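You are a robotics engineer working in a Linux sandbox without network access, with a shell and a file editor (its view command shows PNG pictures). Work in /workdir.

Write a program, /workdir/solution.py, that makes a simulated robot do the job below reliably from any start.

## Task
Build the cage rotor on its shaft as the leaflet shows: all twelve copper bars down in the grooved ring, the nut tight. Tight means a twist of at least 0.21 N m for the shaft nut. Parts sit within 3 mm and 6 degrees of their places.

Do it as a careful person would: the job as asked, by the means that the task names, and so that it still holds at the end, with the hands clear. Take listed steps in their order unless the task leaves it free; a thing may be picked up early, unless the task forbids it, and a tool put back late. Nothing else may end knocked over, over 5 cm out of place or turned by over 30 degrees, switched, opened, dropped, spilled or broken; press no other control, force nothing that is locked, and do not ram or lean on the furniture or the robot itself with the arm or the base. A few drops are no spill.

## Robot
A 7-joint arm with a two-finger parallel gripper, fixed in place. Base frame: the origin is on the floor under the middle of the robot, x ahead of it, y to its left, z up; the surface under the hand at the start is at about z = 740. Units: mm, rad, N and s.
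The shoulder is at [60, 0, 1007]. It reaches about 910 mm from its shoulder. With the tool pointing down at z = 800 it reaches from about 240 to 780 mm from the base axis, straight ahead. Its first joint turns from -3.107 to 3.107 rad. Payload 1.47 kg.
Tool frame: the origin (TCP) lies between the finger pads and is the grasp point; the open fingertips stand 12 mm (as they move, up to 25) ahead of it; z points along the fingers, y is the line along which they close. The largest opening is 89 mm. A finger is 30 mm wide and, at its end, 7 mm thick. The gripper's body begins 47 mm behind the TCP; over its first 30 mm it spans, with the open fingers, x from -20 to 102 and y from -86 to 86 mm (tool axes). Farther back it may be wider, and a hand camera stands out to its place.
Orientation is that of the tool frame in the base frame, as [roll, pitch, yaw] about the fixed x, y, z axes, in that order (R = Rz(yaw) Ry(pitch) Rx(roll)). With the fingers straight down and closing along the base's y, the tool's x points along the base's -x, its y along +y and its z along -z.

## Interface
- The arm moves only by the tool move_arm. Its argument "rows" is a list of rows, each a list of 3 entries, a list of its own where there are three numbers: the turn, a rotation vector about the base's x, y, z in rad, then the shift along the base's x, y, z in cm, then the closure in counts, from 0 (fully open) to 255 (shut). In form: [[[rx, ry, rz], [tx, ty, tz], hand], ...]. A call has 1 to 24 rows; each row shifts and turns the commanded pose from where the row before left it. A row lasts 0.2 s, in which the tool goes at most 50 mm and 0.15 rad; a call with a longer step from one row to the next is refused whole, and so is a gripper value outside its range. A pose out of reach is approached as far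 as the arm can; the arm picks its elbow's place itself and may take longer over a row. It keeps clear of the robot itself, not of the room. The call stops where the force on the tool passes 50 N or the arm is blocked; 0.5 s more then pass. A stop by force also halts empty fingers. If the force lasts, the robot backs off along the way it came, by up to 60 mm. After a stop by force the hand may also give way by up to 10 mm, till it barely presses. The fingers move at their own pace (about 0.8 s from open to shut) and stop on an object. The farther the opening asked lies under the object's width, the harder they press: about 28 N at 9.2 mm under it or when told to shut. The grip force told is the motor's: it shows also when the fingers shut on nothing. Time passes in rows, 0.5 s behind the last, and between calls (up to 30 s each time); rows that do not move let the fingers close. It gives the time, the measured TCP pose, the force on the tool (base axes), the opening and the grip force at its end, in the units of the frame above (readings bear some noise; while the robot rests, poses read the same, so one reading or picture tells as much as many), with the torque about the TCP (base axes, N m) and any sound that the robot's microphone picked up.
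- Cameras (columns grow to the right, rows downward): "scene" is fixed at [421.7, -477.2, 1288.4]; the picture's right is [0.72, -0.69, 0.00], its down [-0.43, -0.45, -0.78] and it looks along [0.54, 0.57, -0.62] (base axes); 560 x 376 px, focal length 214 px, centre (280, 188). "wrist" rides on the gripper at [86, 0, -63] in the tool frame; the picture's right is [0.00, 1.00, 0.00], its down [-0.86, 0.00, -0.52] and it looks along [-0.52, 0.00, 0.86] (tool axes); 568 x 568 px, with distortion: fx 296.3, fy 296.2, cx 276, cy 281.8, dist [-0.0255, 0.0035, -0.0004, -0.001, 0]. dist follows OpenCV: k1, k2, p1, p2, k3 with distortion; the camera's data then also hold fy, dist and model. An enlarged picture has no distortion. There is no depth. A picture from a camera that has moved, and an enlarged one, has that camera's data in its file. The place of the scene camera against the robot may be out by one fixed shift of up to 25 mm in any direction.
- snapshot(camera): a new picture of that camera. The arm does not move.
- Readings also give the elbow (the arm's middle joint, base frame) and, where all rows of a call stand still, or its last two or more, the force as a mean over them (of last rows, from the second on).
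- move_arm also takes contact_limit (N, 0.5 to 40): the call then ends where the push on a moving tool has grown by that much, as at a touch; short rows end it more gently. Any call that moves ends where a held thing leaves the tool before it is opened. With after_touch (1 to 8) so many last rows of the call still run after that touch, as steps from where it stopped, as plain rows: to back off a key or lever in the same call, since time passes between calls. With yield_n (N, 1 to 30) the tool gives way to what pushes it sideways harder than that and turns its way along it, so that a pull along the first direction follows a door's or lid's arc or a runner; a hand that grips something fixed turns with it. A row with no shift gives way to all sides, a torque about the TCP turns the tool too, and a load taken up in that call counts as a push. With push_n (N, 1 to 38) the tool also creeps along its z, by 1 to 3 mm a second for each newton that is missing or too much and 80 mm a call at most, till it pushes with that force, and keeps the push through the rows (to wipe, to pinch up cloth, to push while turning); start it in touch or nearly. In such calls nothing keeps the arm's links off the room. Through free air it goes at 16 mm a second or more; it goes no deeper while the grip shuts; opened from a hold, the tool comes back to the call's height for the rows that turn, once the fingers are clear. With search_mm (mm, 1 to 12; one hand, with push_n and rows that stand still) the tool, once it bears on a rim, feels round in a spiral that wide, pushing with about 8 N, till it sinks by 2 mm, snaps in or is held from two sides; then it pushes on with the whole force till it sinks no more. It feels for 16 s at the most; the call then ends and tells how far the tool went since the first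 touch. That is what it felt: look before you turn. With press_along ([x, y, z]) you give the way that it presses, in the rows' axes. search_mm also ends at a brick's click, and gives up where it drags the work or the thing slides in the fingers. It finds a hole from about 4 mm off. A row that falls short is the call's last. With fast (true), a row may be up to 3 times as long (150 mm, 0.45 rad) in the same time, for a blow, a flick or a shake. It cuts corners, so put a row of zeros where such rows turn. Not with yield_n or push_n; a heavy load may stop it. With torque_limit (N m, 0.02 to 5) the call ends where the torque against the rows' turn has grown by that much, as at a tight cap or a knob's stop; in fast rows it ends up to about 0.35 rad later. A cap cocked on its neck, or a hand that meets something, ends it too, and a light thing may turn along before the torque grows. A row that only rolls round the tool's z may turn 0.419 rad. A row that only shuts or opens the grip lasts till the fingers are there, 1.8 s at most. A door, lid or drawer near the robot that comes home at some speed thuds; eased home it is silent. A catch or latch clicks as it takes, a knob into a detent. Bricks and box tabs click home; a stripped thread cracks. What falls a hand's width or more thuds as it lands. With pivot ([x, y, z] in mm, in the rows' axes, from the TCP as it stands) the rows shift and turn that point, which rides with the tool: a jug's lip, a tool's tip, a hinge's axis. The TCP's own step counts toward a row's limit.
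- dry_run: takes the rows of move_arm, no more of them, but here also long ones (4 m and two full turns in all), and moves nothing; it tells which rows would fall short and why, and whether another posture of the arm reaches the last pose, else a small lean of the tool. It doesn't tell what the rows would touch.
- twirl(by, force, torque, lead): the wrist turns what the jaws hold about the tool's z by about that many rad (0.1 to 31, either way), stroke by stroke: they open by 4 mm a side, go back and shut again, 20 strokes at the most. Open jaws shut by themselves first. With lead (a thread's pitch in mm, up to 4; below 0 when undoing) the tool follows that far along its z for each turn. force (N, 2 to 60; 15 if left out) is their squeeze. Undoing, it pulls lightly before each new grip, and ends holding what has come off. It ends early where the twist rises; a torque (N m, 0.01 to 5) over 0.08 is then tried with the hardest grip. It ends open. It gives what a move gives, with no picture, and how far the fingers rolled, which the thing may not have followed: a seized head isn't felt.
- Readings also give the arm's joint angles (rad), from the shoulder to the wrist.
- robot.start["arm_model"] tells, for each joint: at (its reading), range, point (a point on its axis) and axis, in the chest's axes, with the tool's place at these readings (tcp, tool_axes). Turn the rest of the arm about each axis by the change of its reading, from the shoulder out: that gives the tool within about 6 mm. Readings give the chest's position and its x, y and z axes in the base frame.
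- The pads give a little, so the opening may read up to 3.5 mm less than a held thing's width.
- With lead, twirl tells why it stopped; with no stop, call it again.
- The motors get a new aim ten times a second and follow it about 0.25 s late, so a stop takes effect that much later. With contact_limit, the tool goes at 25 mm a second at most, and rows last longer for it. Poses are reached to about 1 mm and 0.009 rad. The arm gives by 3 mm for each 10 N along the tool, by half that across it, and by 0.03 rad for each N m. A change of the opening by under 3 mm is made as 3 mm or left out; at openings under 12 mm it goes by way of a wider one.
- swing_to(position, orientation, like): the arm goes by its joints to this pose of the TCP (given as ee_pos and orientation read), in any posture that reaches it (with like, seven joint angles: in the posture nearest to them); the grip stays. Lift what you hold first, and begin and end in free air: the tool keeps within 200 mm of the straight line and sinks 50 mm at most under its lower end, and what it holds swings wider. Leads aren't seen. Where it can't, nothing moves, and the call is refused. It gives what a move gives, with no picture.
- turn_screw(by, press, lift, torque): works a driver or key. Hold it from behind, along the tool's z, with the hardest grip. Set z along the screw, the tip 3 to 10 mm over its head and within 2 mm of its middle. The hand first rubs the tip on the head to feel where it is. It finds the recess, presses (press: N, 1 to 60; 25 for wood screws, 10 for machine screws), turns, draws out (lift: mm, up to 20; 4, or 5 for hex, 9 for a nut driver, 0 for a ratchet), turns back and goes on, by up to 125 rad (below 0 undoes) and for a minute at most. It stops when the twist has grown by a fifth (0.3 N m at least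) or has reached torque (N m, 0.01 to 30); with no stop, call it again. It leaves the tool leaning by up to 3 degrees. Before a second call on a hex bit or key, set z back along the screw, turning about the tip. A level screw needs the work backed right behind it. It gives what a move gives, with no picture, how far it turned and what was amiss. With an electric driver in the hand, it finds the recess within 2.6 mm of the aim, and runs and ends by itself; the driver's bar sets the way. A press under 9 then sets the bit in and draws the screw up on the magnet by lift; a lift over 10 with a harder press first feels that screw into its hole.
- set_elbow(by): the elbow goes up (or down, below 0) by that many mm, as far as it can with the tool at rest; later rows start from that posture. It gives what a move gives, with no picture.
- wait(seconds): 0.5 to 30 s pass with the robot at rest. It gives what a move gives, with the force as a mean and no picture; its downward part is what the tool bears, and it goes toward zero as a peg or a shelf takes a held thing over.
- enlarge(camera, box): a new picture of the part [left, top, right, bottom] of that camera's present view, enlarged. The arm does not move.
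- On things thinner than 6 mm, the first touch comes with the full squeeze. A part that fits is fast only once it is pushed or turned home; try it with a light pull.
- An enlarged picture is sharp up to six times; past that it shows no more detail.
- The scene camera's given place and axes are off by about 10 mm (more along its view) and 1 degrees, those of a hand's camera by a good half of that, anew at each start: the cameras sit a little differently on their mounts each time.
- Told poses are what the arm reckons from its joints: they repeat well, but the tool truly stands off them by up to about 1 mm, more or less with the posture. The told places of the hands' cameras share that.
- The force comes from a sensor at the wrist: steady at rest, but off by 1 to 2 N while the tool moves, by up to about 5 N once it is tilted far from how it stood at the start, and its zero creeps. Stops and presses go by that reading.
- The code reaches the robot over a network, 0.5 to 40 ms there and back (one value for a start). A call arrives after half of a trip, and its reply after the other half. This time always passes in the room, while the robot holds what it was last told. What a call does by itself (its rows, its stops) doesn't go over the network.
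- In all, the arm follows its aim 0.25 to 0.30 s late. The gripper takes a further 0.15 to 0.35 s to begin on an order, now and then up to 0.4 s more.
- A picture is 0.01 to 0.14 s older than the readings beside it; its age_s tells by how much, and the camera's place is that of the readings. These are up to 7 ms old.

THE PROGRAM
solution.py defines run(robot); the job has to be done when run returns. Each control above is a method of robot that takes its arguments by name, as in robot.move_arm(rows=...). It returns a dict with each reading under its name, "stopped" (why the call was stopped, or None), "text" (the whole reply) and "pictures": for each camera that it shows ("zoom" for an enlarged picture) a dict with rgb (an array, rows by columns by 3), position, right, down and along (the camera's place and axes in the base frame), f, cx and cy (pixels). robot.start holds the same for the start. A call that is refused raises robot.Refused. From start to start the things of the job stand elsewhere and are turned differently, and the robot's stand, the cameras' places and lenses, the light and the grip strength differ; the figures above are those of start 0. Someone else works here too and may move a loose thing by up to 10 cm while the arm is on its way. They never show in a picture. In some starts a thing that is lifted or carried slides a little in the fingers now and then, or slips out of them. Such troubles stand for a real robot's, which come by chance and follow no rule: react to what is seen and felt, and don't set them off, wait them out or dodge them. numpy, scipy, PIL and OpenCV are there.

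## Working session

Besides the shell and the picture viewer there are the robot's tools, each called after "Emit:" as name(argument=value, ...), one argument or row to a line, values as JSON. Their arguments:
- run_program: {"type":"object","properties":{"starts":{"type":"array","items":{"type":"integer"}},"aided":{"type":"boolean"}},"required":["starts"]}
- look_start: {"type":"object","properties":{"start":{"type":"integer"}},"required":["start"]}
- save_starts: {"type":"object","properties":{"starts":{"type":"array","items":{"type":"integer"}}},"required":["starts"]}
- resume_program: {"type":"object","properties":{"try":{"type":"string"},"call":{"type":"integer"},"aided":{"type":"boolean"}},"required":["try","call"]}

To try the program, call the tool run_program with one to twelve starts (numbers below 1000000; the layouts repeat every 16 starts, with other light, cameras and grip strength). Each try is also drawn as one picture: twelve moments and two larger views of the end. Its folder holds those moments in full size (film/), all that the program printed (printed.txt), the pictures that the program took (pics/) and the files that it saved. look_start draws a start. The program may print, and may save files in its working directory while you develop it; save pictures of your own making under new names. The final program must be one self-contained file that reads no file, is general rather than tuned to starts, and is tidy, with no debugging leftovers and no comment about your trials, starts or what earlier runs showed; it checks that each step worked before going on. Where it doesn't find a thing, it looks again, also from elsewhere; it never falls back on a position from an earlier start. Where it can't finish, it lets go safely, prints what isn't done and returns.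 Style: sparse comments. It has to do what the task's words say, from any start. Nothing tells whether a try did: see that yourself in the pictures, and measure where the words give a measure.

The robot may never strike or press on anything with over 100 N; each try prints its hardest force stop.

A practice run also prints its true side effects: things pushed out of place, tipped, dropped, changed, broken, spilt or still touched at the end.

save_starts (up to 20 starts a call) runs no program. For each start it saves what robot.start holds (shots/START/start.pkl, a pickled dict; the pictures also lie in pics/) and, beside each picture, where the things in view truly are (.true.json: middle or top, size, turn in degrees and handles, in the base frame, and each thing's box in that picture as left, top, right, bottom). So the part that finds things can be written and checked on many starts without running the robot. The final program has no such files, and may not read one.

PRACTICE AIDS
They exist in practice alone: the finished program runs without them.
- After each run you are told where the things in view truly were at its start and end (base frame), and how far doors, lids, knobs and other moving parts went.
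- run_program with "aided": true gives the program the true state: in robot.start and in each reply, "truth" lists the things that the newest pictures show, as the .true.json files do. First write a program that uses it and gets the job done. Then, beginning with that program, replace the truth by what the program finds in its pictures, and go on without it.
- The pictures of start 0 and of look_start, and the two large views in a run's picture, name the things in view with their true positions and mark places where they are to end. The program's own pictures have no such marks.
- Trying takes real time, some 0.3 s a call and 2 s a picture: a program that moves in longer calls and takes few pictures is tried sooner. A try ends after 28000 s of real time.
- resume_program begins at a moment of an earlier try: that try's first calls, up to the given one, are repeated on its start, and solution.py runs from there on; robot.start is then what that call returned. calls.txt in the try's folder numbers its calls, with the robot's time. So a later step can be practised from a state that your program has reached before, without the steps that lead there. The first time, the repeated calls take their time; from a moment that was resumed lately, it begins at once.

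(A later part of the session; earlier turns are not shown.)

```bash
cd /workdir && cat src/d_arm.py src/e_room.py
```

```text
# ---------------------------------------------------------------- arm

OPEN = 88.8
LEVERS = np.array([1, 1, 1, 50, 50, 50])


def finger_tip(opening):
    """How far the fingertips stand ahead of the TCP; the fingers swing on 55 mm links."""
    return np.sqrt(55.0 ** 2 - (opening / 2 - 8.9) ** 2) - 30.0


def closure_for(opening):
    return int(np.clip(round((OPEN - opening) / 0.35), 0, 255))


def spare_reach(q):
    """How far the wrist is from the arm's full stretch."""
    along = frame_of(q)[:3, 2]
    flange = q[:3] - 247 * along - SHOULDER
    axial = flange @ along
    return 650 - np.hypot(norm(flange - axial * along) - 76, axial)


def spare_roll(q):
    return 2.85 - 0.6 * norm(q[4:]) - abs(q[3] - azimuth(q))


def reachable(q, spare=8.0):
    flange = carry(frame_of(q), -247 * Z)
    return spare_reach(q) >= spare and spare_roll(q) >= 0 and norm((flange - SHOULDER)[:2]) > 210


def pulled_in(q):
    while spare_reach(q) < 8 and norm(q[:2] - SHOULDER[:2]) > 250:
        q = shifted(q, -3 * heading(azimuth(q)))
    return q


def stepped(corners, step, turn):
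    """The stances after the first along the corners, at most a step and a turn apart."""
    way = []
    for a, b in zip(corners, corners[1:]):
        count = int(np.ceil(max(norm((b - a)[:3]) / step, (abs(b[3] - a[3]) + norm((b - a)[4:])) / turn) - 1e-6))
        way += [a + (b - a) * (i + 1) / count for i in range(count)]
    return way


class Arm:
    def __init__(self, robot):
        self.robot = robot
        self.closure = 0
        self.mount = np.zeros(6)
        self.lens = robot.start['pictures']['wrist']
        model = robot.start['arm_model']
        tool = frame(np.add(model['tcp'], [0, 0, SHOULDER[2]]), np.transpose(model['tool_axes']))
        self.camera = inverse(tool) @ told_frame(self.lens)
        self.calls = 0  #D
        self.settle(robot.start)

    def settle(self, reply):
        """Takes the measured pose as the aim, as after any call that ended on its own."""
        self.reply = reply
        joints = reply['joint angles']
        self.aim = stance_of(self.tool, azimuth(self.tool[:3, 3]) - joints[6])

    @property
    def tool(self):
        return frame(self.reply['ee_pos'], Rotation.from_euler('xyz', self.reply['orientation']).as_matrix())

    @property
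    def opening(self):
        return self.reply['opening']

    @property
    def force(self):
        return np.array(self.reply['force'])

    def move(self, *goals, step=45.0, turn=0.145, rest=0, **options):
        """Goes through the stances; tells whether the last one was reached."""
        path = [self.aim, *stepped([self.aim, *goals], step, turn)]
        path += path[-1:] * (rest if len(path) > 1 else max(rest, 1))
        for first in range(0, len(path) - 1, 24):
            piece = path[first:first + 25]
            frames = [frame_of(q) for q in piece]
            rows = [[turn_of(b[:3, :3] @ a[:3, :3].T).tolist(), ((b - a)[:3, 3] / 10).tolist(), self.closure]
                    for a, b in zip(frames, frames[1:])]
            self.reply, self.aim = self.robot.move_arm(rows=rows, **options), piece[-1]
            error = inverse(frames[-1]) @ self.tool
            self.calls += 1  #D
            log(f"  #{self.calls} t{self.reply['time']:.0f} mv", self.aim, 'err', self.tool[:3, 3] - self.aim[:3], 'J', np.array(self.reply['joint angles']).round(1), 'F', self.force, 'op', self.opening, self.reply['finger_force'], *[l[:130] for l in self.reply['text'].split('\n') if l.split(':')[0] not in ('time', 'ee_pos', 'orientation', 'force', 'moment', 'opening', 'finger_force', 'joint angles', 'elbow', 'chest position', 'chest axes', 'mean force') and not l.startswith('joints allow')])  #D
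            if self.reply['stopped'] or norm(error[:3, 3]) > 8 or norm(turn_of(error[:3, :3])) > 0.06:
                self.settle(self.reply)
                if "row's line" in (self.reply['stopped'] or ''):
                    self.aim = min(stepped(piece, 0.1, 0.002) + piece[:1], key=lambda q: norm((q - self.aim) * LEVERS))
                return False
        return True

    def grip(self, opening):
        self.closure = closure_for(opening)
        self.move(rest=1)

    def home(self):
        q = stance([430, 0, 1100], 0)
        angles = Rotation.from_matrix(frame_of(q)[:3, :3]).as_euler('xyz')
        self.calls += 1  #D
        self.settle(self.robot.swing_to(position=q[:3].tolist(), orientation=angles.tolist(),
                                        like=[0, -0.3, 0, 2.0, 0, 1.45, 0]))

    def picture(self, box=(0.4, 0.4, 0.6, 0.6)):
        """An undistorted part of the hand camera's view; its data also tell exactly where the tool stands."""
        rows, columns = self.lens['rgb'].shape[:2]
        box = np.round(np.multiply(box, [columns, rows, columns, rows])).astype(int).tolist()
        view = View(self.robot.enlarge(camera='wrist', box=box)['pictures']['zoom'], self.mount)
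        view.tool = view.told @ inverse(self.camera)
        drift = stance_of(view.tool, self.aim[3]) - self.aim  #D
        self.aim = stance_of(view.tool, self.aim[3])
        self.calls += 1  #D
        view.number = self.calls  #D
        log(f'  #{self.calls} pic drift', drift * [1, 1, 1, 100, 100, 100])  #D
        return view

    def look(self, points, margin):
        """A picture that takes in the points, with a margin round each."""
        camera = mounted(self.tool @ self.camera, self.mount)
        seen = carry(inverse(camera), np.reshape(points, (-1, 3)))
        depth = np.maximum(seen[:, 2:], 30)
        size = np.array(self.lens['rgb'].shape[1::-1])
        middle = (seen[:, :2] / depth * self.lens['f'] + [self.lens['cx'], self.lens['cy']]) / size
        extra = margin * np.linalg.norm(seen, axis=1, keepdims=True) / depth ** 2 * self.lens['f'] / size
        low, high = (middle - extra).min(0), (middle + extra).max(0)
        half = np.clip((high - low).max() / 2, 1 / 12, 0.5)
        centre = np.clip((low + high) / 2, half, 1 - half)
        return self.picture(np.r_[centre - half, centre + half])


# ---------------------------------------------------------------- room for the hand

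def block(*spans):
    axes = [np.linspace(low, high, int((high - low) / 10) + 2) for low, high in spans]
    return np.stack(np.meshgrid(*axes), axis=-1).reshape(-1, 3)


def hand_points(opening):
    """Points that fill the hand, in the tool's frame."""
    half, tip = opening / 2, finger_tip(opening)
    finger = np.vstack([block((-15, 15), (half, half + 7), (tip - 14, tip)),
                        block((-15, 15), (half, half + 13), (tip - 32, tip - 14)),
                        block((-17, 17), (half, half + 24), (tip - 48, tip - 32)),
                        block((-19, 19), (half, 58 + 0.65 * half), (-65, tip - 55))])
    body = [block((-20, 20), (-50, 50), (-55, -47)), block((-35, 35), (-52, 52), (-95, -80)),
            block((-62, -30), (-22, 22), (-95, -77)), block((35, 70), (-15, 15), (-95, -85)),
            block((70, 102), (-22, 22), (-85, -47)), block((-62, 50), (-55, 55), (-150, -145))]
    return np.vstack([finger, finger * [1, -1, 1], *body])


def part_points(kind):
    heights = np.linspace(-kind.height / 2, kind.height / 2, int(kind.height / 10) + 2)
    return np.vstack([circle(r, z, count=int(r / 1.5) + 3)[:, :3] for z in heights for r in (kind.radius, kind.bore / 2)])


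def outside(side, top):
    return np.where((side > 0) & (top > 0), np.hypot(side, top), np.maximum(side, top))


def from_post(points, middle, radius, top):
    return outside(np.linalg.norm(points[..., :2] - middle[:2], axis=-1) - radius, points[..., 2] - top)


def from_box(points, pose, half, top):
    local = np.abs(carry(inverse(pose), points)[..., :2]) - half
    return outside(outside(local[..., 0], local[..., 1]), points[..., 2] - top)


class Bench:
    """What is known to stand on the table."""

    def __init__(self):
        self.fixture = self.rack = self.leaflet = None
        self.rotor_top = CHUCK_TOP
        self.loose = []
        self.stock = set()
        self.doubt = False

    @property
    def shaft(self):
        return self.fixture[:3, 3] * [1, 1, 0]

    def rack_hole(self, index):
        return carry(self.rack, RACK_HOLES[index])

    def near_shaft(self, place):
        offset = place[:2] - self.shaft[:2]
        return offset[0] > -200 and abs(offset[1]) < 400

    def headroom(self, points):
        """How far the points have to be raised to clear the shaft and the rotor."""
        radii = np.linalg.norm((points - self.shaft)[:, :2], axis=1)
        floor = np.select([radii < 8.5, radii < 10, radii < 31], [SHAFT_TOP + 3, THREAD_TOP + 1, self.rotor_top + 2], CHUCK_TOP)
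        return (floor - points[:, 2]).max()

    def from_leaflet(self, points):
        local = carry(inverse(self.leaflet), points)
        return outside(0.3 * local[..., 2] - 0.95 * local[..., 0], np.maximum(abs(local[..., 1]) - 215, local[..., 2] - 320))

    def distance(self, points, but=None):
        """The least distance from the points to anything but the table and the thing or rack hole named."""
        gaps = [from_post(points, self.shaft, 8.5, SHAFT_TOP), from_post(points, self.shaft, 33, CHUCK_TOP),
                from_post(points, self.shaft, 29, self.rotor_top), from_box(points, self.fixture, (55, 65), PLATE_TOP + 6)]
        if self.leaflet is not None:
            gaps.append(self.from_leaflet(points))
        low = points[points[..., 2] < TABLE + 110]
        if len(low):
            gaps += [from_post(low, t.place, t.kind.radius, t.place[2] + t.kind.height / 2)
                     for t in self.loose if t is not but]
            if self.rack is not None:
                gaps.append(from_box(low, self.rack, RACK_HALF, RACK_TOP))
                gaps += [from_post(low, self.rack_hole(i), 3, TABLE + 80) for i in self.stock if i != but]
        return min(gap.min() for gap in gaps)

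    def room(self, q, points, but=None):
        return self.distance(carry(frame_of(q), points), but)

    def route(self, start, goal, points):
        """The lowest way from one stance to another that keeps the points clear."""
        needed = min(18, self.room(start, points), self.room(goal, points)) - 1
        hang = max(q[2] - carry(frame_of(q), points)[:, 2].min() for q in (start, goal))
        for height in np.arange(TABLE + 88 + hang, 1200, 20):
            corners = [start, *(np.r_[q[:2], max(q[2], height), q[3:]] for q in (start, goal)), goal]
            way = [start, *(pulled_in(q) for q in stepped(corners, 45, 0.145)[:-1]), goal]
            if all(self.room(q, points) >= needed for q in stepped(way, 15, 0.1)):
                break
        return way[1:]
```

```bash
cd /workdir && cat src/f_job.py
```

```text
# ---------------------------------------------------------------- handling

BAR_GRIP, BAR_ASIDE = 19.0, 7.0
STIFFNESS = 6.7
PAST_SHAFT = np.radians(36)  # at this tilt the shaft passes between the palm and the camera
DITHER = [[0, 0, 0], [0.7, 0, 0.02], [-0.7, 0, -0.02], [0, 0.8, 0.05], [0, -0.8, -0.05], [1.5, 0, 0.09], [-1.5, 0, -0.09]]


class Lost(Failed):
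    """A thing isn't where it was last seen."""


class Slipped(Lost):
    """A thing has left the hand."""


def seat_tilt(kind):
    """The grooved ring has no guide on its way down, so it is carried all the way."""
    return PAST_SHAFT if kind is GROOVED else 0.0


def ring_grasp(thing, yaw, tilt):
    """The stance that takes a flat ring by its rim, with the pads' lowest corner just off the table."""
    kind = thing.kind
    tip, gap = finger_tip(2 * kind.radius), 1.5 if tilt else 4.0 if kind is COLLAR else 2.0
    corner = tip * np.sin(tilt) - 15 * np.cos(tilt)
    ahead = corner + min(15 * np.cos(tilt), 0.25 * kind.height / max(np.tan(tilt), 1e-6))
    rise = gap - kind.height / 2 + tip * np.cos(tilt) + 15 * np.sin(tilt)
    return stance(thing.place - ahead * heading(yaw) + rise * Z, yaw, tilt)


def gripping(point, held_at, yaw, tilt):
    """The stance that has the point at a given place in the tool's frame."""
    q = stance(point, yaw, tilt)
    return shifted(q, -frame_of(q)[:3, :3] @ held_at)


class Hand:
    """Moves about the bench, looks at things, takes them and puts them down."""

    def __init__(self, robot):
        self.robot, self.arm, self.bench = robot, Arm(robot), Bench()
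        self.held = None
        self.key = self.holes = 0.0

    # ------------------------------------------------------------ moving

    def load(self):
        points = hand_points(self.arm.opening)
        return np.vstack([points, carry(self.held.pose, part_points(self.held.kind))]) if self.held else points

    def check_hold(self):
        if self.held and abs(self.arm.opening - 2 * self.held.kind.radius + 0.5) > 3.5:
            kind, self.held = self.held.kind, None
            raise Slipped(f'the {kind.name} is not in the hand')

    def go(self, *goals, **options):
        done = self.arm.move(*goals, **options)
        self.check_hold()
        return done

    def feel(self, *goals, limit=8, step=5):
        """Goes slowly through the stances and stops at a touch."""
        return self.go(*goals, step=step, contact_limit=limit, rest=1)

    def travel(self, goal):
        for _ in range(3):
            if self.go(*self.bench.route(self.arm.aim, goal, self.load()), rest=1):
                return
        raise Failed('the arm cannot get there')

    def rise(self, by):
        self.go(*(pulled_in(q) for q in stepped([self.arm.aim, shifted(self.arm.aim, by * Z)], 45, 1)), rest=1)

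    def rise_to(self, height):
        """Goes up till all of the hand and its load is over that height."""
        missing = height - carry(frame_of(self.arm.aim), self.load())[:, 2].min()
        if missing > 0:
            self.rise(missing)

    def holding(self, pose):
        """The stance that puts the held part at the pose."""
        return stance_of(pose @ inverse(self.held.pose))

    def levelled(self, yaw):
        """The held ring's axes when it is level and the tool's x points toward yaw."""
        axes = (frame_of(np.r_[0, 0, 0, yaw, 0, 0]) @ self.held.pose)[:3, :3]
        return rotation(swing(axes[:, 2], Z)) @ axes

    def shut_on(self, thing):
        pose = inverse(frame_of(self.arm.aim)) @ thing.pose
        pose[1, 3] = 0
        self.arm.grip(2 * thing.kind.radius - 11)
        self.held = Thing(thing.kind, pose)
        self.check_hold()

    def let_go(self):
        width, self.held = 2 * self.held.kind.radius, None
        self.arm.grip(width + 9)

    # ------------------------------------------------------------ looking round

    def overview(self, turn, radius):
        views = []
        for angle in sorted(np.array([0.38, -0.15, -0.68]) + turn, key=lambda a: a * np.sign(-self.arm.aim[1])):
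            goal = stance(np.r_[SHOULDER[:2], 1100] + radius * heading(angle), angle, 0.62)
            if self.bench.fixture is None:
                self.arm.move(goal, rest=1)
            else:
                self.travel(goal)
            views += [self.arm.picture(box) for box in ((0, 0, 0.58, 0.58), (0.42, 0, 1, 0.58), (0.25, 0.35, 0.75, 0.85))]
        return views

    def find_fixture(self, views):
        found = [entry for view in views for entry in fixtures_in(view)]
        if not found:
            raise Lost('the fixture was not found')
        pose = max(found, key=lambda entry: entry[0])[1]
        fixture = upright(np.r_[pose[:2, 3], TABLE], bearing(pose[:, 0]))
        shaft, sights = fixture[:3, 3] * [1, 1, 0], []
        side = np.sign(self.arm.aim[3] - azimuth(shaft)) or 1
        for turn, back, up in ((2.6, 0, 60), (1.3, 30, 60), (0, 0, 75), (0, 40, 60), (-1.3, -10, 85), (-2.6, 40, 60)):
            yaw = azimuth(shaft) + side * turn
            self.arm.move(pulled_in(stance(shaft + (SHAFT_TOP + up) * Z + back * heading(yaw), yaw)), rest=1)
            sights.append(self.arm.look([shaft + SHAFT_TOP * Z, shaft + PLATE_TOP * Z], np.array([[30], [75]])))
        self.bench.fixture = calibrate(sights, fixture)
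        if self.bench.fixture is None:
            self.arm.mount[:] = 0
            raise Lost('the shaft could not be measured')
        self.key = self.holes = key_bearing(sights, self.bench.fixture)
        log('key at', np.degrees(self.key))  #D

    def take_stock(self, views):
        bench = self.bench
        if bench.leaflet is None:
            bench.leaflet = leaflet_in(views, bench.shaft)
        racks = [entry for view in views for entry in racks_in(view)]
        if racks:
            pose = max(racks, key=lambda entry: entry[0])[1]
            bench.rack = upright(np.r_[pose[:2, 3], RACK_TOP], bearing(pose[:, 0]))
            bench.stock = {i for i in range(12) if stands_in(views, bench.rack_hole(i))}
        bench.loose = []
        things = [thing for view in views for thing in flat_parts(view)]
        bench.loose = distinct([t for t in things if t.score > 0.75 and bench.distance(t.place[None]) > 8])
        log('rack', bench.rack[:3, 3], bench.stock, 'loose', [(t.kind.name[:5], t.place[:2].round(1).tolist(), round(t.score, 2)) for t in bench.loose])  #D

    def survey(self, enough):
        """Looks over the table, and again from elsewhere till enough() holds."""
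        for turn, radius in ((0, 380), (0.25, 460), (-0.27, 300), (0.6, 340), (-0.55, 440)):
            views = self.overview(turn, radius)
            try:
                if self.bench.fixture is None:
                    self.find_fixture(views)
            except Lost:
                continue
            self.take_stock(views)
            if enough():
                return True
        return False

    def lying(self, kind):
        return [thing for thing in self.bench.loose if thing.kind is kind]

    # ------------------------------------------------------------ looking closely

    def look_at_flat(self, thing):
        """Corrects a flat part's pose from close by."""
        kind = thing.kind
        view = self.arm.look(thing.place, kind.radius + 16)
        seen = fit_flat(view, kind, thing.place, 8)
        if seen.score > 0.6:
            seen = judged(view, kind, refine(view, part_shape(kind), seen.pose, MOVE_TURN, 0.4))
        log('flat', kind.name, seen.place, seen.place - thing.place, seen.score)  #D
        if seen.score < 0.7:
            raise Lost(f'the {kind.name} is not where it was')
        thing.pose = upright(np.r_[seen.place[:2], thing.place[2]], bearing(seen.pose[:, 0]))
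        if kind is PACK:
            marks = keyway_marks(view, seen.pose)
            log('   keyway', np.sort(marks)[::-1][:3])  #D
            thing.pose = thing.pose @ upright([0, 0, 0], HOLE_ANGLES[marks.argmax()])

    def look_in_hand(self):
        """Corrects the held part's pose in the hand."""
        kind, expected = self.held.kind, self.arm.tool @ self.held.pose
        if kind is BAR:
            view = self.arm.look(carry(expected, [40 * Z, -60 * Z]), 9)
            seen = fit_held_bar(view, self.held.pose)
        else:
            view = self.arm.look(expected[:3, 3], kind.radius + 12)
            seen = fit_held_ring(view, kind, self.held.pose)
        pose = inverse(view.tool) @ seen.pose
        log('in hand', kind.name, seen.score, pose[:3, 3], pose[:3, 3] - self.held.place, np.degrees(turn_of(pose[:3, :3] @ self.held.pose[:3, :3].T)), 'SLIDE' * (norm(pose[:3, 3] - self.held.place) > 2.5))  #D
        if seen.score > 0.55:
            self.held.pose = pose

    # ------------------------------------------------------------ rings on the table

    def seat_yaw(self, thing, grasp):
        """The tool's yaw at the shaft, counted from its easiest, for a part taken with this grasp."""
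        if thing.kind is not PACK:
            return 0.0
        return wrap(grasp[3] + self.key - bearing(thing.pose[:, 0]) - azimuth(self.bench.shaft))

    def choose_grasp(self, thing):
        """The stance and opening with the most room; with the tilt that the shaft asks for, if the arm can."""
        width, options = 2 * thing.kind.radius, []
        hands = {slack: hand_points(width + slack) for slack in (16, 8)}
        for rank, tilt in enumerate([seat_tilt(thing.kind), *np.radians([0, 12, 20, 28, 34, 40, 46, 52])]):
            detour = 8 + 4 * tilt if rank else 0
            if options and min(option[0] for option in options) < detour:
                break
            for turn in np.arange(-2.8, 2.81, 0.14):
                q = ring_grasp(thing, azimuth(thing.place) + turn, tilt)
                seat_yaw = abs(self.seat_yaw(thing, q))
                if reachable(q, 10) and reachable(shifted(q, 30 * Z), 10) and (tilt or seat_yaw < 2.7):
                    for slack, points in hands.items():
                        room = self.bench.room(q, points, thing)
                        cost = detour + 0.6 * abs(turn) + 0.4 * seat_yaw + 2 * (slack < 10) + max(0, 8 - room)
                        options.append((cost + 30 * (room < 1), room, q, width + slack))
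        best = min(options, key=lambda option: option[0], default=None)
        if best is None or best[1] < 0:
            raise Failed(f'there is no way to take the {thing.kind.name}')
        log('grasp', thing.kind.name, *best)  #D
        return best[2:]

    def pick(self, thing):
        grasp, opening = self.choose_grasp(thing)
        self.arm.closure = closure_for(opening)
        self.travel(pulled_in(shifted(grasp, 90 * Z)))
        self.look_at_flat(thing)
        grasp, opening = self.choose_grasp(thing)
        self.arm.closure = closure_for(opening)
        self.travel(pulled_in(shifted(grasp, 50 * Z)))
        if not self.feel(shifted(grasp, 30 * Z), grasp):
            raise Lost(f'something is in the way of the {thing.kind.name}')
        self.look_at_flat(thing)
        grasp = ring_grasp(thing, grasp[3], norm(grasp[4:]))
        if norm((grasp - self.arm.aim)[:3]) > 1.5:
            self.feel(grasp)
        self.bench.loose.remove(thing)
        self.shut_on(thing)
        self.rise(30)
        return norm(grasp[4:])

    def free_spots(self, radius):
        """Places on the table within easy reach, the near and roomy ones first."""
        spots = []
        for distance, angle in itertools.product(np.arange(440, 660, 25), np.arange(-0.9, 0.7, 0.06)):
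            place = np.r_[SHOULDER[:2], TABLE] + distance * heading(angle)
            room = self.bench.distance(np.array([place + 5 * Z, place + 60 * Z]))
            if room > radius + 25 and self.bench.near_shaft(place):
                spots.append((norm((place - self.arm.aim[:3])[:2]) + 6 * max(0, 110 - room), place))
        return [place for _, place in sorted(spots, key=lambda spot: spot[0])]

    def set_down(self):
        """Puts the held ring on a free spot."""
        kind = self.held.kind
        self.look_in_hand()
        for place in self.free_spots(kind.radius):
            pose = frame(place + kind.height / 2 * Z, self.levelled(azimuth(place)))
            q = self.holding(pose)
            if reachable(q) and self.bench.room(q, hand_points(2 * kind.radius + 10)) > 12:
                break
        else:
            raise Failed('there is no free spot on the table')
        self.travel(shifted(q, 25 * Z))
        self.feel(shifted(q, -2 * Z), limit=4, step=3)
        self.let_go()
        self.bench.loose.append(Thing(kind, pose))
        self.rise(40)
        return self.bench.loose[-1]

    def take_ring(self, kind):
        """Takes a part of the kind as the shaft asks for, by way of a better spot if need be."""
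        if not self.lying(kind):
            raise Failed(f'no {kind.name} was found')
        thing = min(self.lying(kind), key=lambda t: norm(t.place[:2] - SHOULDER[:2]) + 2000 * (1 - t.score))
        for _ in range(3):
            if abs(self.pick(thing) - seat_tilt(kind)) < 0.01:
                return
            thing = self.set_down()
        raise Failed(f'the {kind.name} cannot be taken the right way')

    # ------------------------------------------------------------ bars in the rack

    def bar_grasp(self, top, index, near_yaw):
        points, options = hand_points(17), []
        for tilt in np.radians([0, 7, 14, 21, 28, 35]):
            for turn in np.arange(-2.8, 2.81, 0.1):
                q = gripping(top, [-BAR_ASIDE, 0, finger_tip(6) - BAR_GRIP], azimuth(top) + turn, tilt)
                if reachable(q) and reachable(shifted(q, 40 * Z)):
                    room = self.bench.room(q, points, index)
                    options.append((abs(q[3] - near_yaw) + 30 * tilt + 3 * max(0, 5 - room), q))
            if options and min(option[0] for option in options) < 6 + 30 * tilt:
                break
        if not options:
            raise Failed('a bar stands out of reach')
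        return min(options, key=lambda option: option[0])[1]

    def take_from_rack(self, near_yaw):
        bench = self.bench
        index = min(bench.stock, key=lambda i: norm(bench.rack_hole(i)[:2] - SHOULDER[:2]))
        top = bench.rack_hole(index) + (BAR_IN_RACK + BAR.height - RACK_TOP) * Z
        grasp = self.bar_grasp(top, index, near_yaw)
        self.arm.closure = closure_for(17)
        self.travel(shifted(grasp, 38 * Z))
        bar = fit_standing_bar(self.arm.look([top, top - 50 * Z], 10), top, RACK_TOP, grid((0, 6, 0.5), (1, 6, 0.5)), SLIDE)
        log('bar', index, bar.place + 37 * Z - top, bar.score, grasp[3:])  #D
        if bar.score < 0.5:
            raise Lost('a bar is not where it was')
        grasp = shifted(grasp, bar.place + 37 * Z - top)
        if not self.feel(shifted(grasp, 25 * Z), grasp, limit=6):
            raise Lost('something is in the way of a bar')
        self.arm.picture()
        bench.stock.discard(index)
        self.shut_on(bar)
        self.rise(40)

    # ------------------------------------------------------------ feeding parts in

    def feed(self, wanted, entry, engaged, lowest):
        """Lowers the held part from the entry to lowest(), or till it binds under the height where it is engaged.

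        wanted(height) is the stance that has the part's underside there. Tells whether it went in.
        """
        def bottom():
            return entry + (self.arm.aim - wanted(entry))[2]

        self.travel(wanted(entry + 18))
        self.look_in_hand()
        self.go(wanted(entry + 4), rest=1)
        free, deepest, tries = self.arm.force, np.inf, 0
        while tries < len(DITHER):
            if self.held.kind is not BAR or bottom() > entry:
                self.look_in_hand()
            else:
                self.arm.picture()
            floor, (along, across, turn) = lowest(), DITHER[tries]
            goal = floor if bottom() < floor + 60 else bottom() - 42
            give = (self.arm.force - free) * [1, 1, 0] / STIFFNESS
            aside = np.r_[give + rotation(self.arm.aim[3] * Z) @ [along, across, 0], turn * bool(self.held.kind.hole), 0, 0]
            log('   feed from', bottom(), 'to', goal, 'fix', (wanted(bottom()) - self.arm.aim) * LEVERS, 'aside', aside)  #D
            if self.feel(wanted(bottom()) + aside, wanted(goal) + aside, step=4) and goal > floor:
                continue
            if bottom() < max(floor + 2, engaged):
                return True
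            log('TOUCH at', bottom(), self.arm.force - free)  #D
            tries = 0 if bottom() + 3 < deepest < np.inf else tries + 1
            deepest = min(deepest, bottom())
            self.rise(3)
        return False
```

```bash
cd /workdir && cat src/g_build.py src/z_run.py; echo ------; cat dev/resume.py dev/ed.py dev/s.py dev/off.py dev/t5.py dev/m.py
```

```text
# ---------------------------------------------------------------- the job

TIGHT, AIMED_TWIST = 0.21, 0.28


class Job(Hand):
    def __init__(self, robot):
        super().__init__(robot)
        self.empty = set(range(12))
        self.done = 0

    def recover(self, trouble):
        """Gets clear after a surprise; what was known of the loose things no longer counts."""
        print(f'{trouble}; looking again')
        log('LOST', trouble)  #D
        self.rise_to(SHAFT_TOP + 10)
        self.bench.doubt = True

    def refresh(self, enough):
        if self.bench.doubt or not enough():
            self.bench.doubt = False
            return self.survey(enough)
        return True

    # ------------------------------------------------------------ rings

    def over_shaft(self, bottom):
        """The stance that holds the ring level on the shaft's axis, turned to fit, its underside at that height."""
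        kind, yaw = self.held.kind, bearing(self.levelled(azimuth(self.bench.shaft))[:, 0])
        if kind.hole:
            yaw += wrap(self.holes - yaw, 2 * np.pi if kind is PACK else np.pi / 6)
        return self.holding(upright(self.bench.shaft + (bottom + kind.height / 2) * Z, yaw))

    def release_height(self, seat):
        """How low the held ring can be taken before the hand meets the shaft or the rotor."""
        points = carry(frame_of(self.over_shaft(seat)), hand_points(2 * self.held.kind.radius + 2))
        return seat + max(0.3, self.bench.headroom(points))

    def look_on_shaft(self, kind, seat):
        """The ring of that kind on the shaft, on its seat or higher; None if there is none."""
        shaft = self.bench.shaft
        seated = upright(shaft + (seat + kind.height / 2) * Z, self.holes)
        if norm((self.arm.aim[:3] - shaft)[:2]) > 15 or norm(self.arm.aim[4:]) > 0.2:
            self.travel(stance(shaft + (SHAFT_TOP + 45) * Z, azimuth(shaft)))
        view = self.arm.look(carry(seated, [0 * Z, 12 * Z]), kind.radius + 8)
        seen = fit_on_shaft(view, kind, seated, 3)
        if seen.score < 0.75:
            self.travel(stance(shaft + (SHAFT_TOP + 70) * Z, azimuth(shaft)))
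            view = self.arm.look([seated[:3, 3], shaft + (SHAFT_TOP + 10) * Z], kind.radius + 10)
            seen = max((fit_on_shaft(view, kind, seated, reach) for reach in (3, SHAFT_TOP - seat)),
                       key=lambda fit: fit.score * (fit.place[2] > seated[2, 3] - 3))
        log('on shaft', kind.name, seen.score, seen.place - seated[:3, 3], np.degrees(wrap(bearing(seen.pose[:, 0]) - self.holes, np.pi / 6)))  #D
        return seen if seen.score > 0.72 and seen.place[2] > seated[2, 3] - 3 else None

    def take_back(self, thing):
        """Takes a ring that hangs too high or askew off the shaft again."""
        grasp = ring_grasp(thing, azimuth(self.bench.shaft), PAST_SHAFT)
        self.arm.closure = closure_for(2 * thing.kind.radius + 16)
        self.travel(np.r_[grasp[:2], SHAFT_TOP + 45, grasp[3:]])
        self.feel(grasp)
        self.shut_on(thing)
        self.rise_to(SHAFT_TOP + 8)
        self.set_down()

    def put_on(self, kind, seat, engaged):
        self.take_ring(kind)
        if self.feed(self.over_shaft, SHAFT_TOP, engaged, lambda: self.release_height(seat)):
            self.let_go()
            self.rise_to(SHAFT_TOP + 18)
            return True
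        self.rise_to(SHAFT_TOP + 8)
        self.set_down()
        return False

    def mount(self, kind, seat, engaged):
        for _ in range(8):
            try:
                self.refresh(lambda: self.lying(kind))
                if not self.put_on(kind, seat, engaged):
                    continue
            except Lost as trouble:
                self.recover(trouble)
                if not isinstance(trouble, Slipped):
                    continue
            seen = self.look_on_shaft(kind, seat)
            if seen is None:
                self.bench.doubt = True
            elif norm(seen.place - self.bench.shaft - (seat + kind.height / 2) * Z) < 2.7 and tilt_of(seen.pose) < 0.06:
                self.bench.rotor_top = max(self.bench.rotor_top, seat + kind.height)
                if kind is PACK:
                    self.holes += wrap(bearing(seen.pose[:, 0]) - self.holes, np.pi / 6) / 2
                return
            else:
                self.take_back(seen)
        raise Failed(f'the {kind.name} would not go on')

    # ------------------------------------------------------------ bars

    def hole(self, index):
        return self.bench.shaft + HOLE_CIRCLE * heading(self.holes + HOLE_ANGLES[index])

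    def hole_yaw(self, index):
        easiest = azimuth(self.bench.shaft)
        return easiest + np.clip(wrap(self.holes + HOLE_ANGLES[index] - easiest), -2.7, 2.7)

    def bar_over(self, place, yaw, bottom):
        """The stance that stands the held bar upright at the place, the tool's x toward yaw."""
        along = self.held.pose[:3, 2]
        q = stance(place, yaw, np.arctan2(along[0], -along[2]))
        return shifted(q, bottom * Z - frame_of(q)[:3, :3] @ carry(self.held.pose, -37 * Z))

    def bar_release(self, place, yaw):
        points = carry(frame_of(self.bar_over(place, yaw, BAR_SEAT)), hand_points(10))
        return BAR_SEAT + max(0.3, self.bench.headroom(points))

    def choose_hole(self, preferred):
        """The empty hole and yaw at which the held bar goes deepest."""
        options = []
        for index, turn in itertools.product(self.empty, np.arange(-3, 3.1, 0.25)):
            yaw = self.hole_yaw(index) + turn
            if all(reachable(self.bar_over(self.hole(index), yaw, z), 4) for z in (BAR_SEAT, STACK_TOP + 18)):
                cost = self.bar_release(self.hole(index), yaw) + 4 * abs(turn) + 2 * (index != preferred)
                options.append((cost, index, yaw))
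        if not options:
            raise Failed('the bar cannot be brought over a hole')
        log('hole', *min(options))  #D
        return min(options)[1:]

    def over_hole(self, index, tips):
        return gripping(self.hole(index) + tips * Z, [-BAR_ASIDE, 0, finger_tip(6)], self.hole_yaw(index), 0)

    def bar_top_in(self, index):
        """How high the bar in that hole stands; None if the hole is empty."""
        top = self.hole(index) + (BAR_SEAT + BAR.height) * Z
        for tips, reach in ((SHAFT_TOP + 15, 4), (SHAFT_TOP + 45, 62)):
            self.travel(self.over_hole(index, tips))
            view = self.arm.look([top - 12 * Z, top + reach * Z], 10)
            bar = fit_standing_bar(view, top + (reach / 2 - 1) * Z, STACK_TOP, grid((2, reach / 2 + 1, 0.4)), [1, 2])
            log('bar in hole', index, bar.score, bar.place[2] + 37 - top[2])  #D
            if bar.score > 0.5:
                return bar.place[2] + BAR.height / 2
        return None

    def settle_bar(self, index):
        """Sees that the hole holds a bar, and pushes it down to the groove if it stands high."""
        home = BAR_SEAT + BAR.height
        for limit in (8, 14, 20, None):
            top = self.bar_top_in(index)
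            if top is None:
                return False
            if top < home + 2.5:
                self.empty.discard(index)
                return True
            if limit:
                self.arm.grip(0)
                self.travel(self.over_hole(index, top + 6))
                self.feel(self.over_hole(index, home + 0.3), limit=limit, step=3)
                self.rise_to(SHAFT_TOP + 15)
        raise Failed('a bar would not go down')

    def add_bar(self):
        for _ in range(8):
            index = min(self.empty, key=self.hole_yaw)
            try:
                if not self.refresh(lambda: self.bench.stock):
                    raise Failed('no further bar was found')
                self.take_from_rack(self.hole_yaw(index))
                index, yaw = self.choose_hole(index)
                place = self.hole(index)
                if not self.feed(lambda z: self.bar_over(place, yaw, z), STACK_TOP, STACK_TOP - 12, lambda: self.bar_release(place, yaw)):
                    raise Failed('a bar would not go in')
                self.let_go()
                self.rise_to(SHAFT_TOP + 15)
            except Lost as trouble:
                self.recover(trouble)
                if not isinstance(trouble, Slipped):
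                    continue
            if self.settle_bar(index):
                self.bench.rotor_top = BAR_SEAT + BAR.height
                return
            self.bench.doubt = True
        raise Failed('a bar could not be put in')

    # ------------------------------------------------------------ the nut

    def twirl(self, by):
        """Turns the nut; tells whether the twist rose."""
        self.arm.settle(self.robot.twirl(by=by, force=20, torque=AIMED_TWIST, lead=np.sign(by) * THREAD_PITCH))
        self.arm.calls += 1  #D
        log(f'  #{self.arm.calls} twirl', by, self.arm.reply['time'], self.arm.aim, self.arm.reply['fingers rolled'], self.arm.reply['stopped'], self.arm.reply['text'][-200:].split('strokes')[-1])  #D
        self.arm.closure = closure_for(self.arm.opening)
        return 'twist' in (self.arm.reply['stopped'] or '')

    def twist(self):
        """Grips the nut hard and turns it on slowly; gives the twist that it then bears."""
        free = self.arm.reply['moment'][2]
        self.arm.grip(0)
        self.arm.move(self.arm.aim - [0, 0, 0, 0.8, 0, 0], turn=0.02, torque_limit=AIMED_TWIST)
        twist = abs(self.arm.reply['moment'][2] - free)
        log('twist', twist, self.arm.reply['moment'], self.arm.reply['stopped'])  #D
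        self.arm.grip(2 * NUT.radius + 10)
        return twist

    def reach_nut(self, seat):
        """Brings the open fingers round the nut; gives how far it still has to go."""
        shaft = self.bench.shaft
        self.arm.closure = closure_for(2 * NUT.radius + 10)
        self.travel(stance(shaft + (SHAFT_TOP + 45) * Z, azimuth(shaft)))
        nut = self.look_on_shaft(NUT, seat)
        if nut is None:
            raise Failed('the nut is not on the shaft')
        bottom = max(seat, nut.place[2] - NUT.height / 2)
        grasp = stance(shaft + (bottom + 0.5 + finger_tip(2 * NUT.radius)) * Z, azimuth(shaft))
        self.feel(shifted(grasp, 15 * Z), grasp)
        self.arm.picture()
        self.feel(grasp)
        return bottom - seat

    def tighten(self):
        seat, stuck = STACK_TOP + COLLAR.height, False
        for _ in range(10):
            gap = self.reach_nut(seat)
            if gap > 2.5 and stuck:
                self.twirl(-2 - (NUT_START - seat - gap) / THREAD_PITCH * 2 * np.pi)
                stuck = False
            elif gap < 2.5 and self.twist() > TIGHT + 0.02:
                return
            else:
                stuck = self.twirl(min(24, 3 + gap / THREAD_PITCH * 2 * np.pi))
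            self.rise_to(SHAFT_TOP + 18)
        raise Failed('the nut did not come tight')

    # ------------------------------------------------------------ the whole

    def begin(self):
        self.arm.home()
        if not self.survey(lambda: self.lying(GROOVED)):
            raise Failed('the fixture or the grooved ring was not found')

    def steps(self):
        yield 'finding the parts', self.begin
        yield 'the grooved ring', lambda: self.mount(GROOVED, CHUCK_TOP, SHOULDER_TOP - 4)
        for i in range(4):
            yield f'pack {i + 1}', lambda i=i: self.mount(PACK, SHOULDER_TOP + i * PACK.height, STACK_TOP - 5)
        for i in range(12):
            yield f'bar {i + 1}', self.add_bar
        yield 'the drilled ring', lambda: self.mount(DRILLED, STACK_TOP, STACK_TOP + 8)
        yield 'the collar', lambda: self.mount(COLLAR, STACK_TOP, STACK_TOP + 6)
        yield 'setting the nut on', lambda: self.mount(NUT, NUT_START, NUT_START + 3)
        yield 'tightening the nut', self.tighten

    def build(self):
        steps = list(self.steps())
        try:
            for _, step in steps[self.done:]:
                checkpoint(self)  #D
                step()
                self.done += 1
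            print('The rotor is built and the nut is tight.')
        except (Failed, self.robot.Refused) as trouble:
            print(f'Stopped: {trouble}. Not done: {", ".join(name for name, _ in steps[self.done:])}.')
            log('STOPPED', trouble)  #D
        self.rise_to(SHAFT_TOP + 60)


def checkpoint(job):  #D
    import pickle  #D
    def plain(v):  #D
        if isinstance(v, Kind): return ('KIND', v.name)  #D
        if isinstance(v, (Thing, Bench, Arm)): return ('OBJ', type(v).__name__, {k: plain(x) for k, x in vars(v).items() if k not in ('robot', 'reply')})  #D
        if isinstance(v, list): return [plain(x) for x in v]  #D
        if isinstance(v, dict): return {k: (x[..., :0] if k == 'rgb' else plain(x)) for k, x in v.items()}  #D
        return v  #D
    log('=== STEP', job.done, 'after call', job.arm.calls)  #D
    pickle.dump({k: plain(v) for k, v in vars(job).items() if k != 'robot'}, open(f'state_{job.arm.calls}.pkl', 'wb'))  #D
#D
#D
def run(robot):
    Job(robot).build()
------
# resume.py RUN CALL [body.py] : builds solution.py that goes on from that checkpoint
import sys, base64, subprocess
run, call = sys.argv[1:3]
blob = base64.b64encode(open(f'/workdir/runs/{run}/state_{call}.pkl','rb').read()).decode()
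body = open(sys.argv[3]).read() if len(sys.argv) > 3 else "def body(job):\n    job.build()\n"
open('/workdir/dev/_r.py','w').write(f'''
{body}

def run(robot):
    import pickle, base64
    def back(v):
        if isinstance(v, tuple) and v and isinstance(v[0], str) and v[0] == 'KIND':
            return next(k for k in (GROOVED, PACK, BAR, DRILLED, COLLAR, NUT) if k.name == v[1])
        if isinstance(v, tuple) and v and isinstance(v[0], str) and v[0] == 'OBJ':
            o = object.__new__(globals()[v[1]]); o.__dict__.update({{k: back(x) for k, x in v[2].items()}}); return o
        if isinstance(v, list): return [back(x) for x in v]
        if isinstance(v, dict): return {{k: back(x) for k, x in v.items()}}
        return v
    job = object.__new__(Job)
    job.__dict__.update(back(pickle.loads(base64.b64decode("{blob}"))))
    job.robot = job.arm.robot = robot
    job.arm.reply = robot.start
    if 'ee_pos' not in robot.start: job.arm.reply = robot.wait(seconds=0.5); job.arm.calls += 1
    body(job)
''')
subprocess.run(['python3','/workdir/build.py','/workdir/dev/_r.py'])
def sub(path, old, new, count=1):
    t=open(path).read(); assert t.count(old)>=1, (path, old); open(path,'w').write(t.replace(old,new) if count==0 else t.replace(old,new,count))
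def cut(path, start, end, new):
    t=open(path).read(); a=t.index(start); b=t.index(end,a); open(path,'w').write(t[:a]+new+t[b:])
C,A,R,F,G=('/workdir/src/'+n+'.py' for n in ('c_find','d_arm','e_room','f_job','g_build'))
H,V='/workdir/src/a_head.py','/workdir/src/b_view.py'
from off import *
import pickle,re
def state(run):
    f=sorted(glob.glob(f'/workdir/runs/{run}/state_*.pkl'),key=lambda f:int(f[:-4].split('_')[-1]))[1]
    st=pickle.load(open(f,'rb')); return st['arm'][2]['camera'],st['arm'][2]['mount'],st['bench'][2]['fixture'][:3,3]*[1,1,0],st['holes']
def view(run,n):
    cam,m,_,_=state(run); v=View(pic(bycall(run)[n]),m); v.tool=v.told@inverse(cam); return v
if __name__=='__main__':
  for run,grip,aside in (('008_start0',14,5),('010_start1',19,7),('010_start2',19,7)):
    L=open(f'/workdir/runs/{run}/log.txt').read().split('\n')
    ns=[int(re.search(r'#(\d+)',L[i-1]).group(1)) for i,l in enumerate(L) if l.startswith(('bar in hand','in hand copper'))]
    held=frame([-aside,0,finger_tip(6)-grip+37],np.diag([1.,-1,-1]))
    for n in ns[::1 if run=='010_start1' else 3]:
        v=view(run,n); t=time.time(); s=fit_held(v,BAR,held); c=inverse(v.tool)@s.pose
        print(run,n,round(s.score,2),carry(c,37*Z)-carry(held,37*Z),carry(c,-37*Z)-carry(held,-37*Z),round(time.time()-t,1))
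  run='010_start11'; v=view(run,42); shaft=state(run)[2]
  t=time.time(); s=fit_on_shaft(v,GROOVED,upright(shaft+789*Z),107); print(s.score,s.place,np.degrees(tilt_of(s.pose)),time.time()-t)
  run='008_start0'; shaft,holes=state(run)[2:]
  for n,kind,seat in ((41,GROOVED,784),(59,PACK,794),(131,PACK,836),(334,DRILLED,850),(361,COLLAR,850),(41,PACK,794),(59,PACK,808),(104,PACK,836),(317,DRILLED,850),(334,COLLAR,850),(361,NUT,875)):
    v=view(run,n); w=upright(shaft+(seat+kind.height/2)*Z,holes); out=[]
    for reach in (3,SHAFT_TOP-seat):
        t=time.time(); s=fit_on_shaft(v,kind,w,reach); out+=[round(s.score,2),s.place-w[:3,3],round(time.time()-t,1)]
    print(n,kind.name,*out)
import json, glob, time, sys, numpy as np, cv2
import sol
from sol import *
np.set_printoptions(precision=2,suppress=True,linewidth=200)
sol.log=lambda *w: print(*[round(float(x),3) if isinstance(x,(float,np.floating)) else x for x in w])
def pic(f):
    c=json.load(open(f[:-4]+'.json')); c['rgb']=cv2.imread(f)[...,::-1]; return c
def zooms(run): return sorted(glob.glob(f'/workdir/runs/{run}/pics/*zoom.png'),key=lambda f:int(f.split('/')[-1].split('_')[0]))
def bycall(run):
    import re
    L=open(f'/workdir/runs/{run}/log.txt').read()
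    return dict(zip([int(x) for x in re.findall(r'#(\d+) pic',L)],zooms(run)))
def mount_of(run):
    import re
    l=[l for l in open(f'/workdir/runs/{run}/log.txt') if l.startswith('mount')][-1]
    v=[np.array(x.split(),float) for x in re.findall(r'\[([^\]]*)\]',l)[:3]]
    return np.r_[v[0],v[1]/100],v[2]
def overlay(view,items,s=1):
    im=cv2.resize(np.ascontiguousarray(view.rgb[...,::-1]).astype(np.uint8),None,fx=s,fy=s,interpolation=cv2.INTER_CUBIC)
    for shape,pose in items:
        for c in curves_at(view,shape,pose):
            for u in view.project(placed(c,pose)[0]): cv2.circle(im,tuple(int(x) for x in np.clip(((u+0.5)*s-0.5)*16,-1e5,1e5)),10,(0,255,0),-1,cv2.LINE_AA,4)
    return im
from s import *
held=frame([-7,0,finger_tip(6)-19+37],np.diag([1.,-1,-1]))
def full(v,s):
    foot=s.pose@frame(-37*Z); ray=foot[:3,3]-v.eye; ray/=norm(ray); y=v.tool[:3,1]; y=y-ray*(y@ray); y/=norm(y)
    shape=lambda eye:[c+np.r_[37*Z,0,0,0] for c in (flanks(3,-35,-3,eye-37*Z,count=40),flanks(3,28,35,eye-37*Z,count=10),circle(2,37,count=24))]
    return refine(v,shape,foot,[1,2,4],0.3,np.c_[np.cross(y,ray),y,ray])@frame(37*Z)
for st in (3,4,6,7,8,10,12,13,14,15):
    run=f'011_start{st}'; cam,m,_,_=state(run); bc=bycall(run)
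    L=open(f'/workdir/runs/{run}/log.txt').read().split('\n')
    ns=[int(re.search(r'#(\d+)',L[i-1]).group(1)) for i,l in enumerate(L) if l.startswith('in hand copper')]
    A=[];B=[]
    for n in ns[:14 if st==15 else 99]:
        v=View(pic(bc[n]),m); v.tool=v.told@inverse(cam)
        s=fit_held_bar(v,held); f=lambda p:np.r_[(carry(inverse(v.tool)@p,-37*Z)-carry(held,-37*Z))[[0,2]],np.degrees(turn_of((inverse(v.tool)@p)[:3,:3]@held[:3,:3].T))[1]]
        a,b=f(s.pose),f(full(v,s))
        if norm(a[:2])>3.5: print(run,n,a,b)
        else: A.append(a);B.append(b)
    print(run,len(A),np.mean(A,0),np.std(A,0),'|',np.mean(B,0),np.std(B,0))
import sys, cv2, numpy as np, glob
# montage: m.py out cols size files...
out, cols, size = sys.argv[1], int(sys.argv[2]), int(sys.argv[3])
ims=[]
for f in sys.argv[4:]:
    x=cv2.imread(f); s=size/max(x.shape[:2]); x=cv2.resize(x,None,fx=s,fy=s,interpolation=cv2.INTER_AREA if s<1 else cv2.INTER_CUBIC)
    y=np.zeros((size,size,3),np.uint8); y[:x.shape[0],:x.shape[1]]=x[:size,:size]
    cv2.putText(y,f.split('/')[-1][:-4],(3,14),0,0.5,(0,255,255),1); ims.append(y)
while len(ims)%cols: ims.append(np.zeros_like(ims[0]))
cv2.imwrite(out,np.vstack([np.hstack(ims[i:i+cols]) for i in range(0,len(ims),cols)]))
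```

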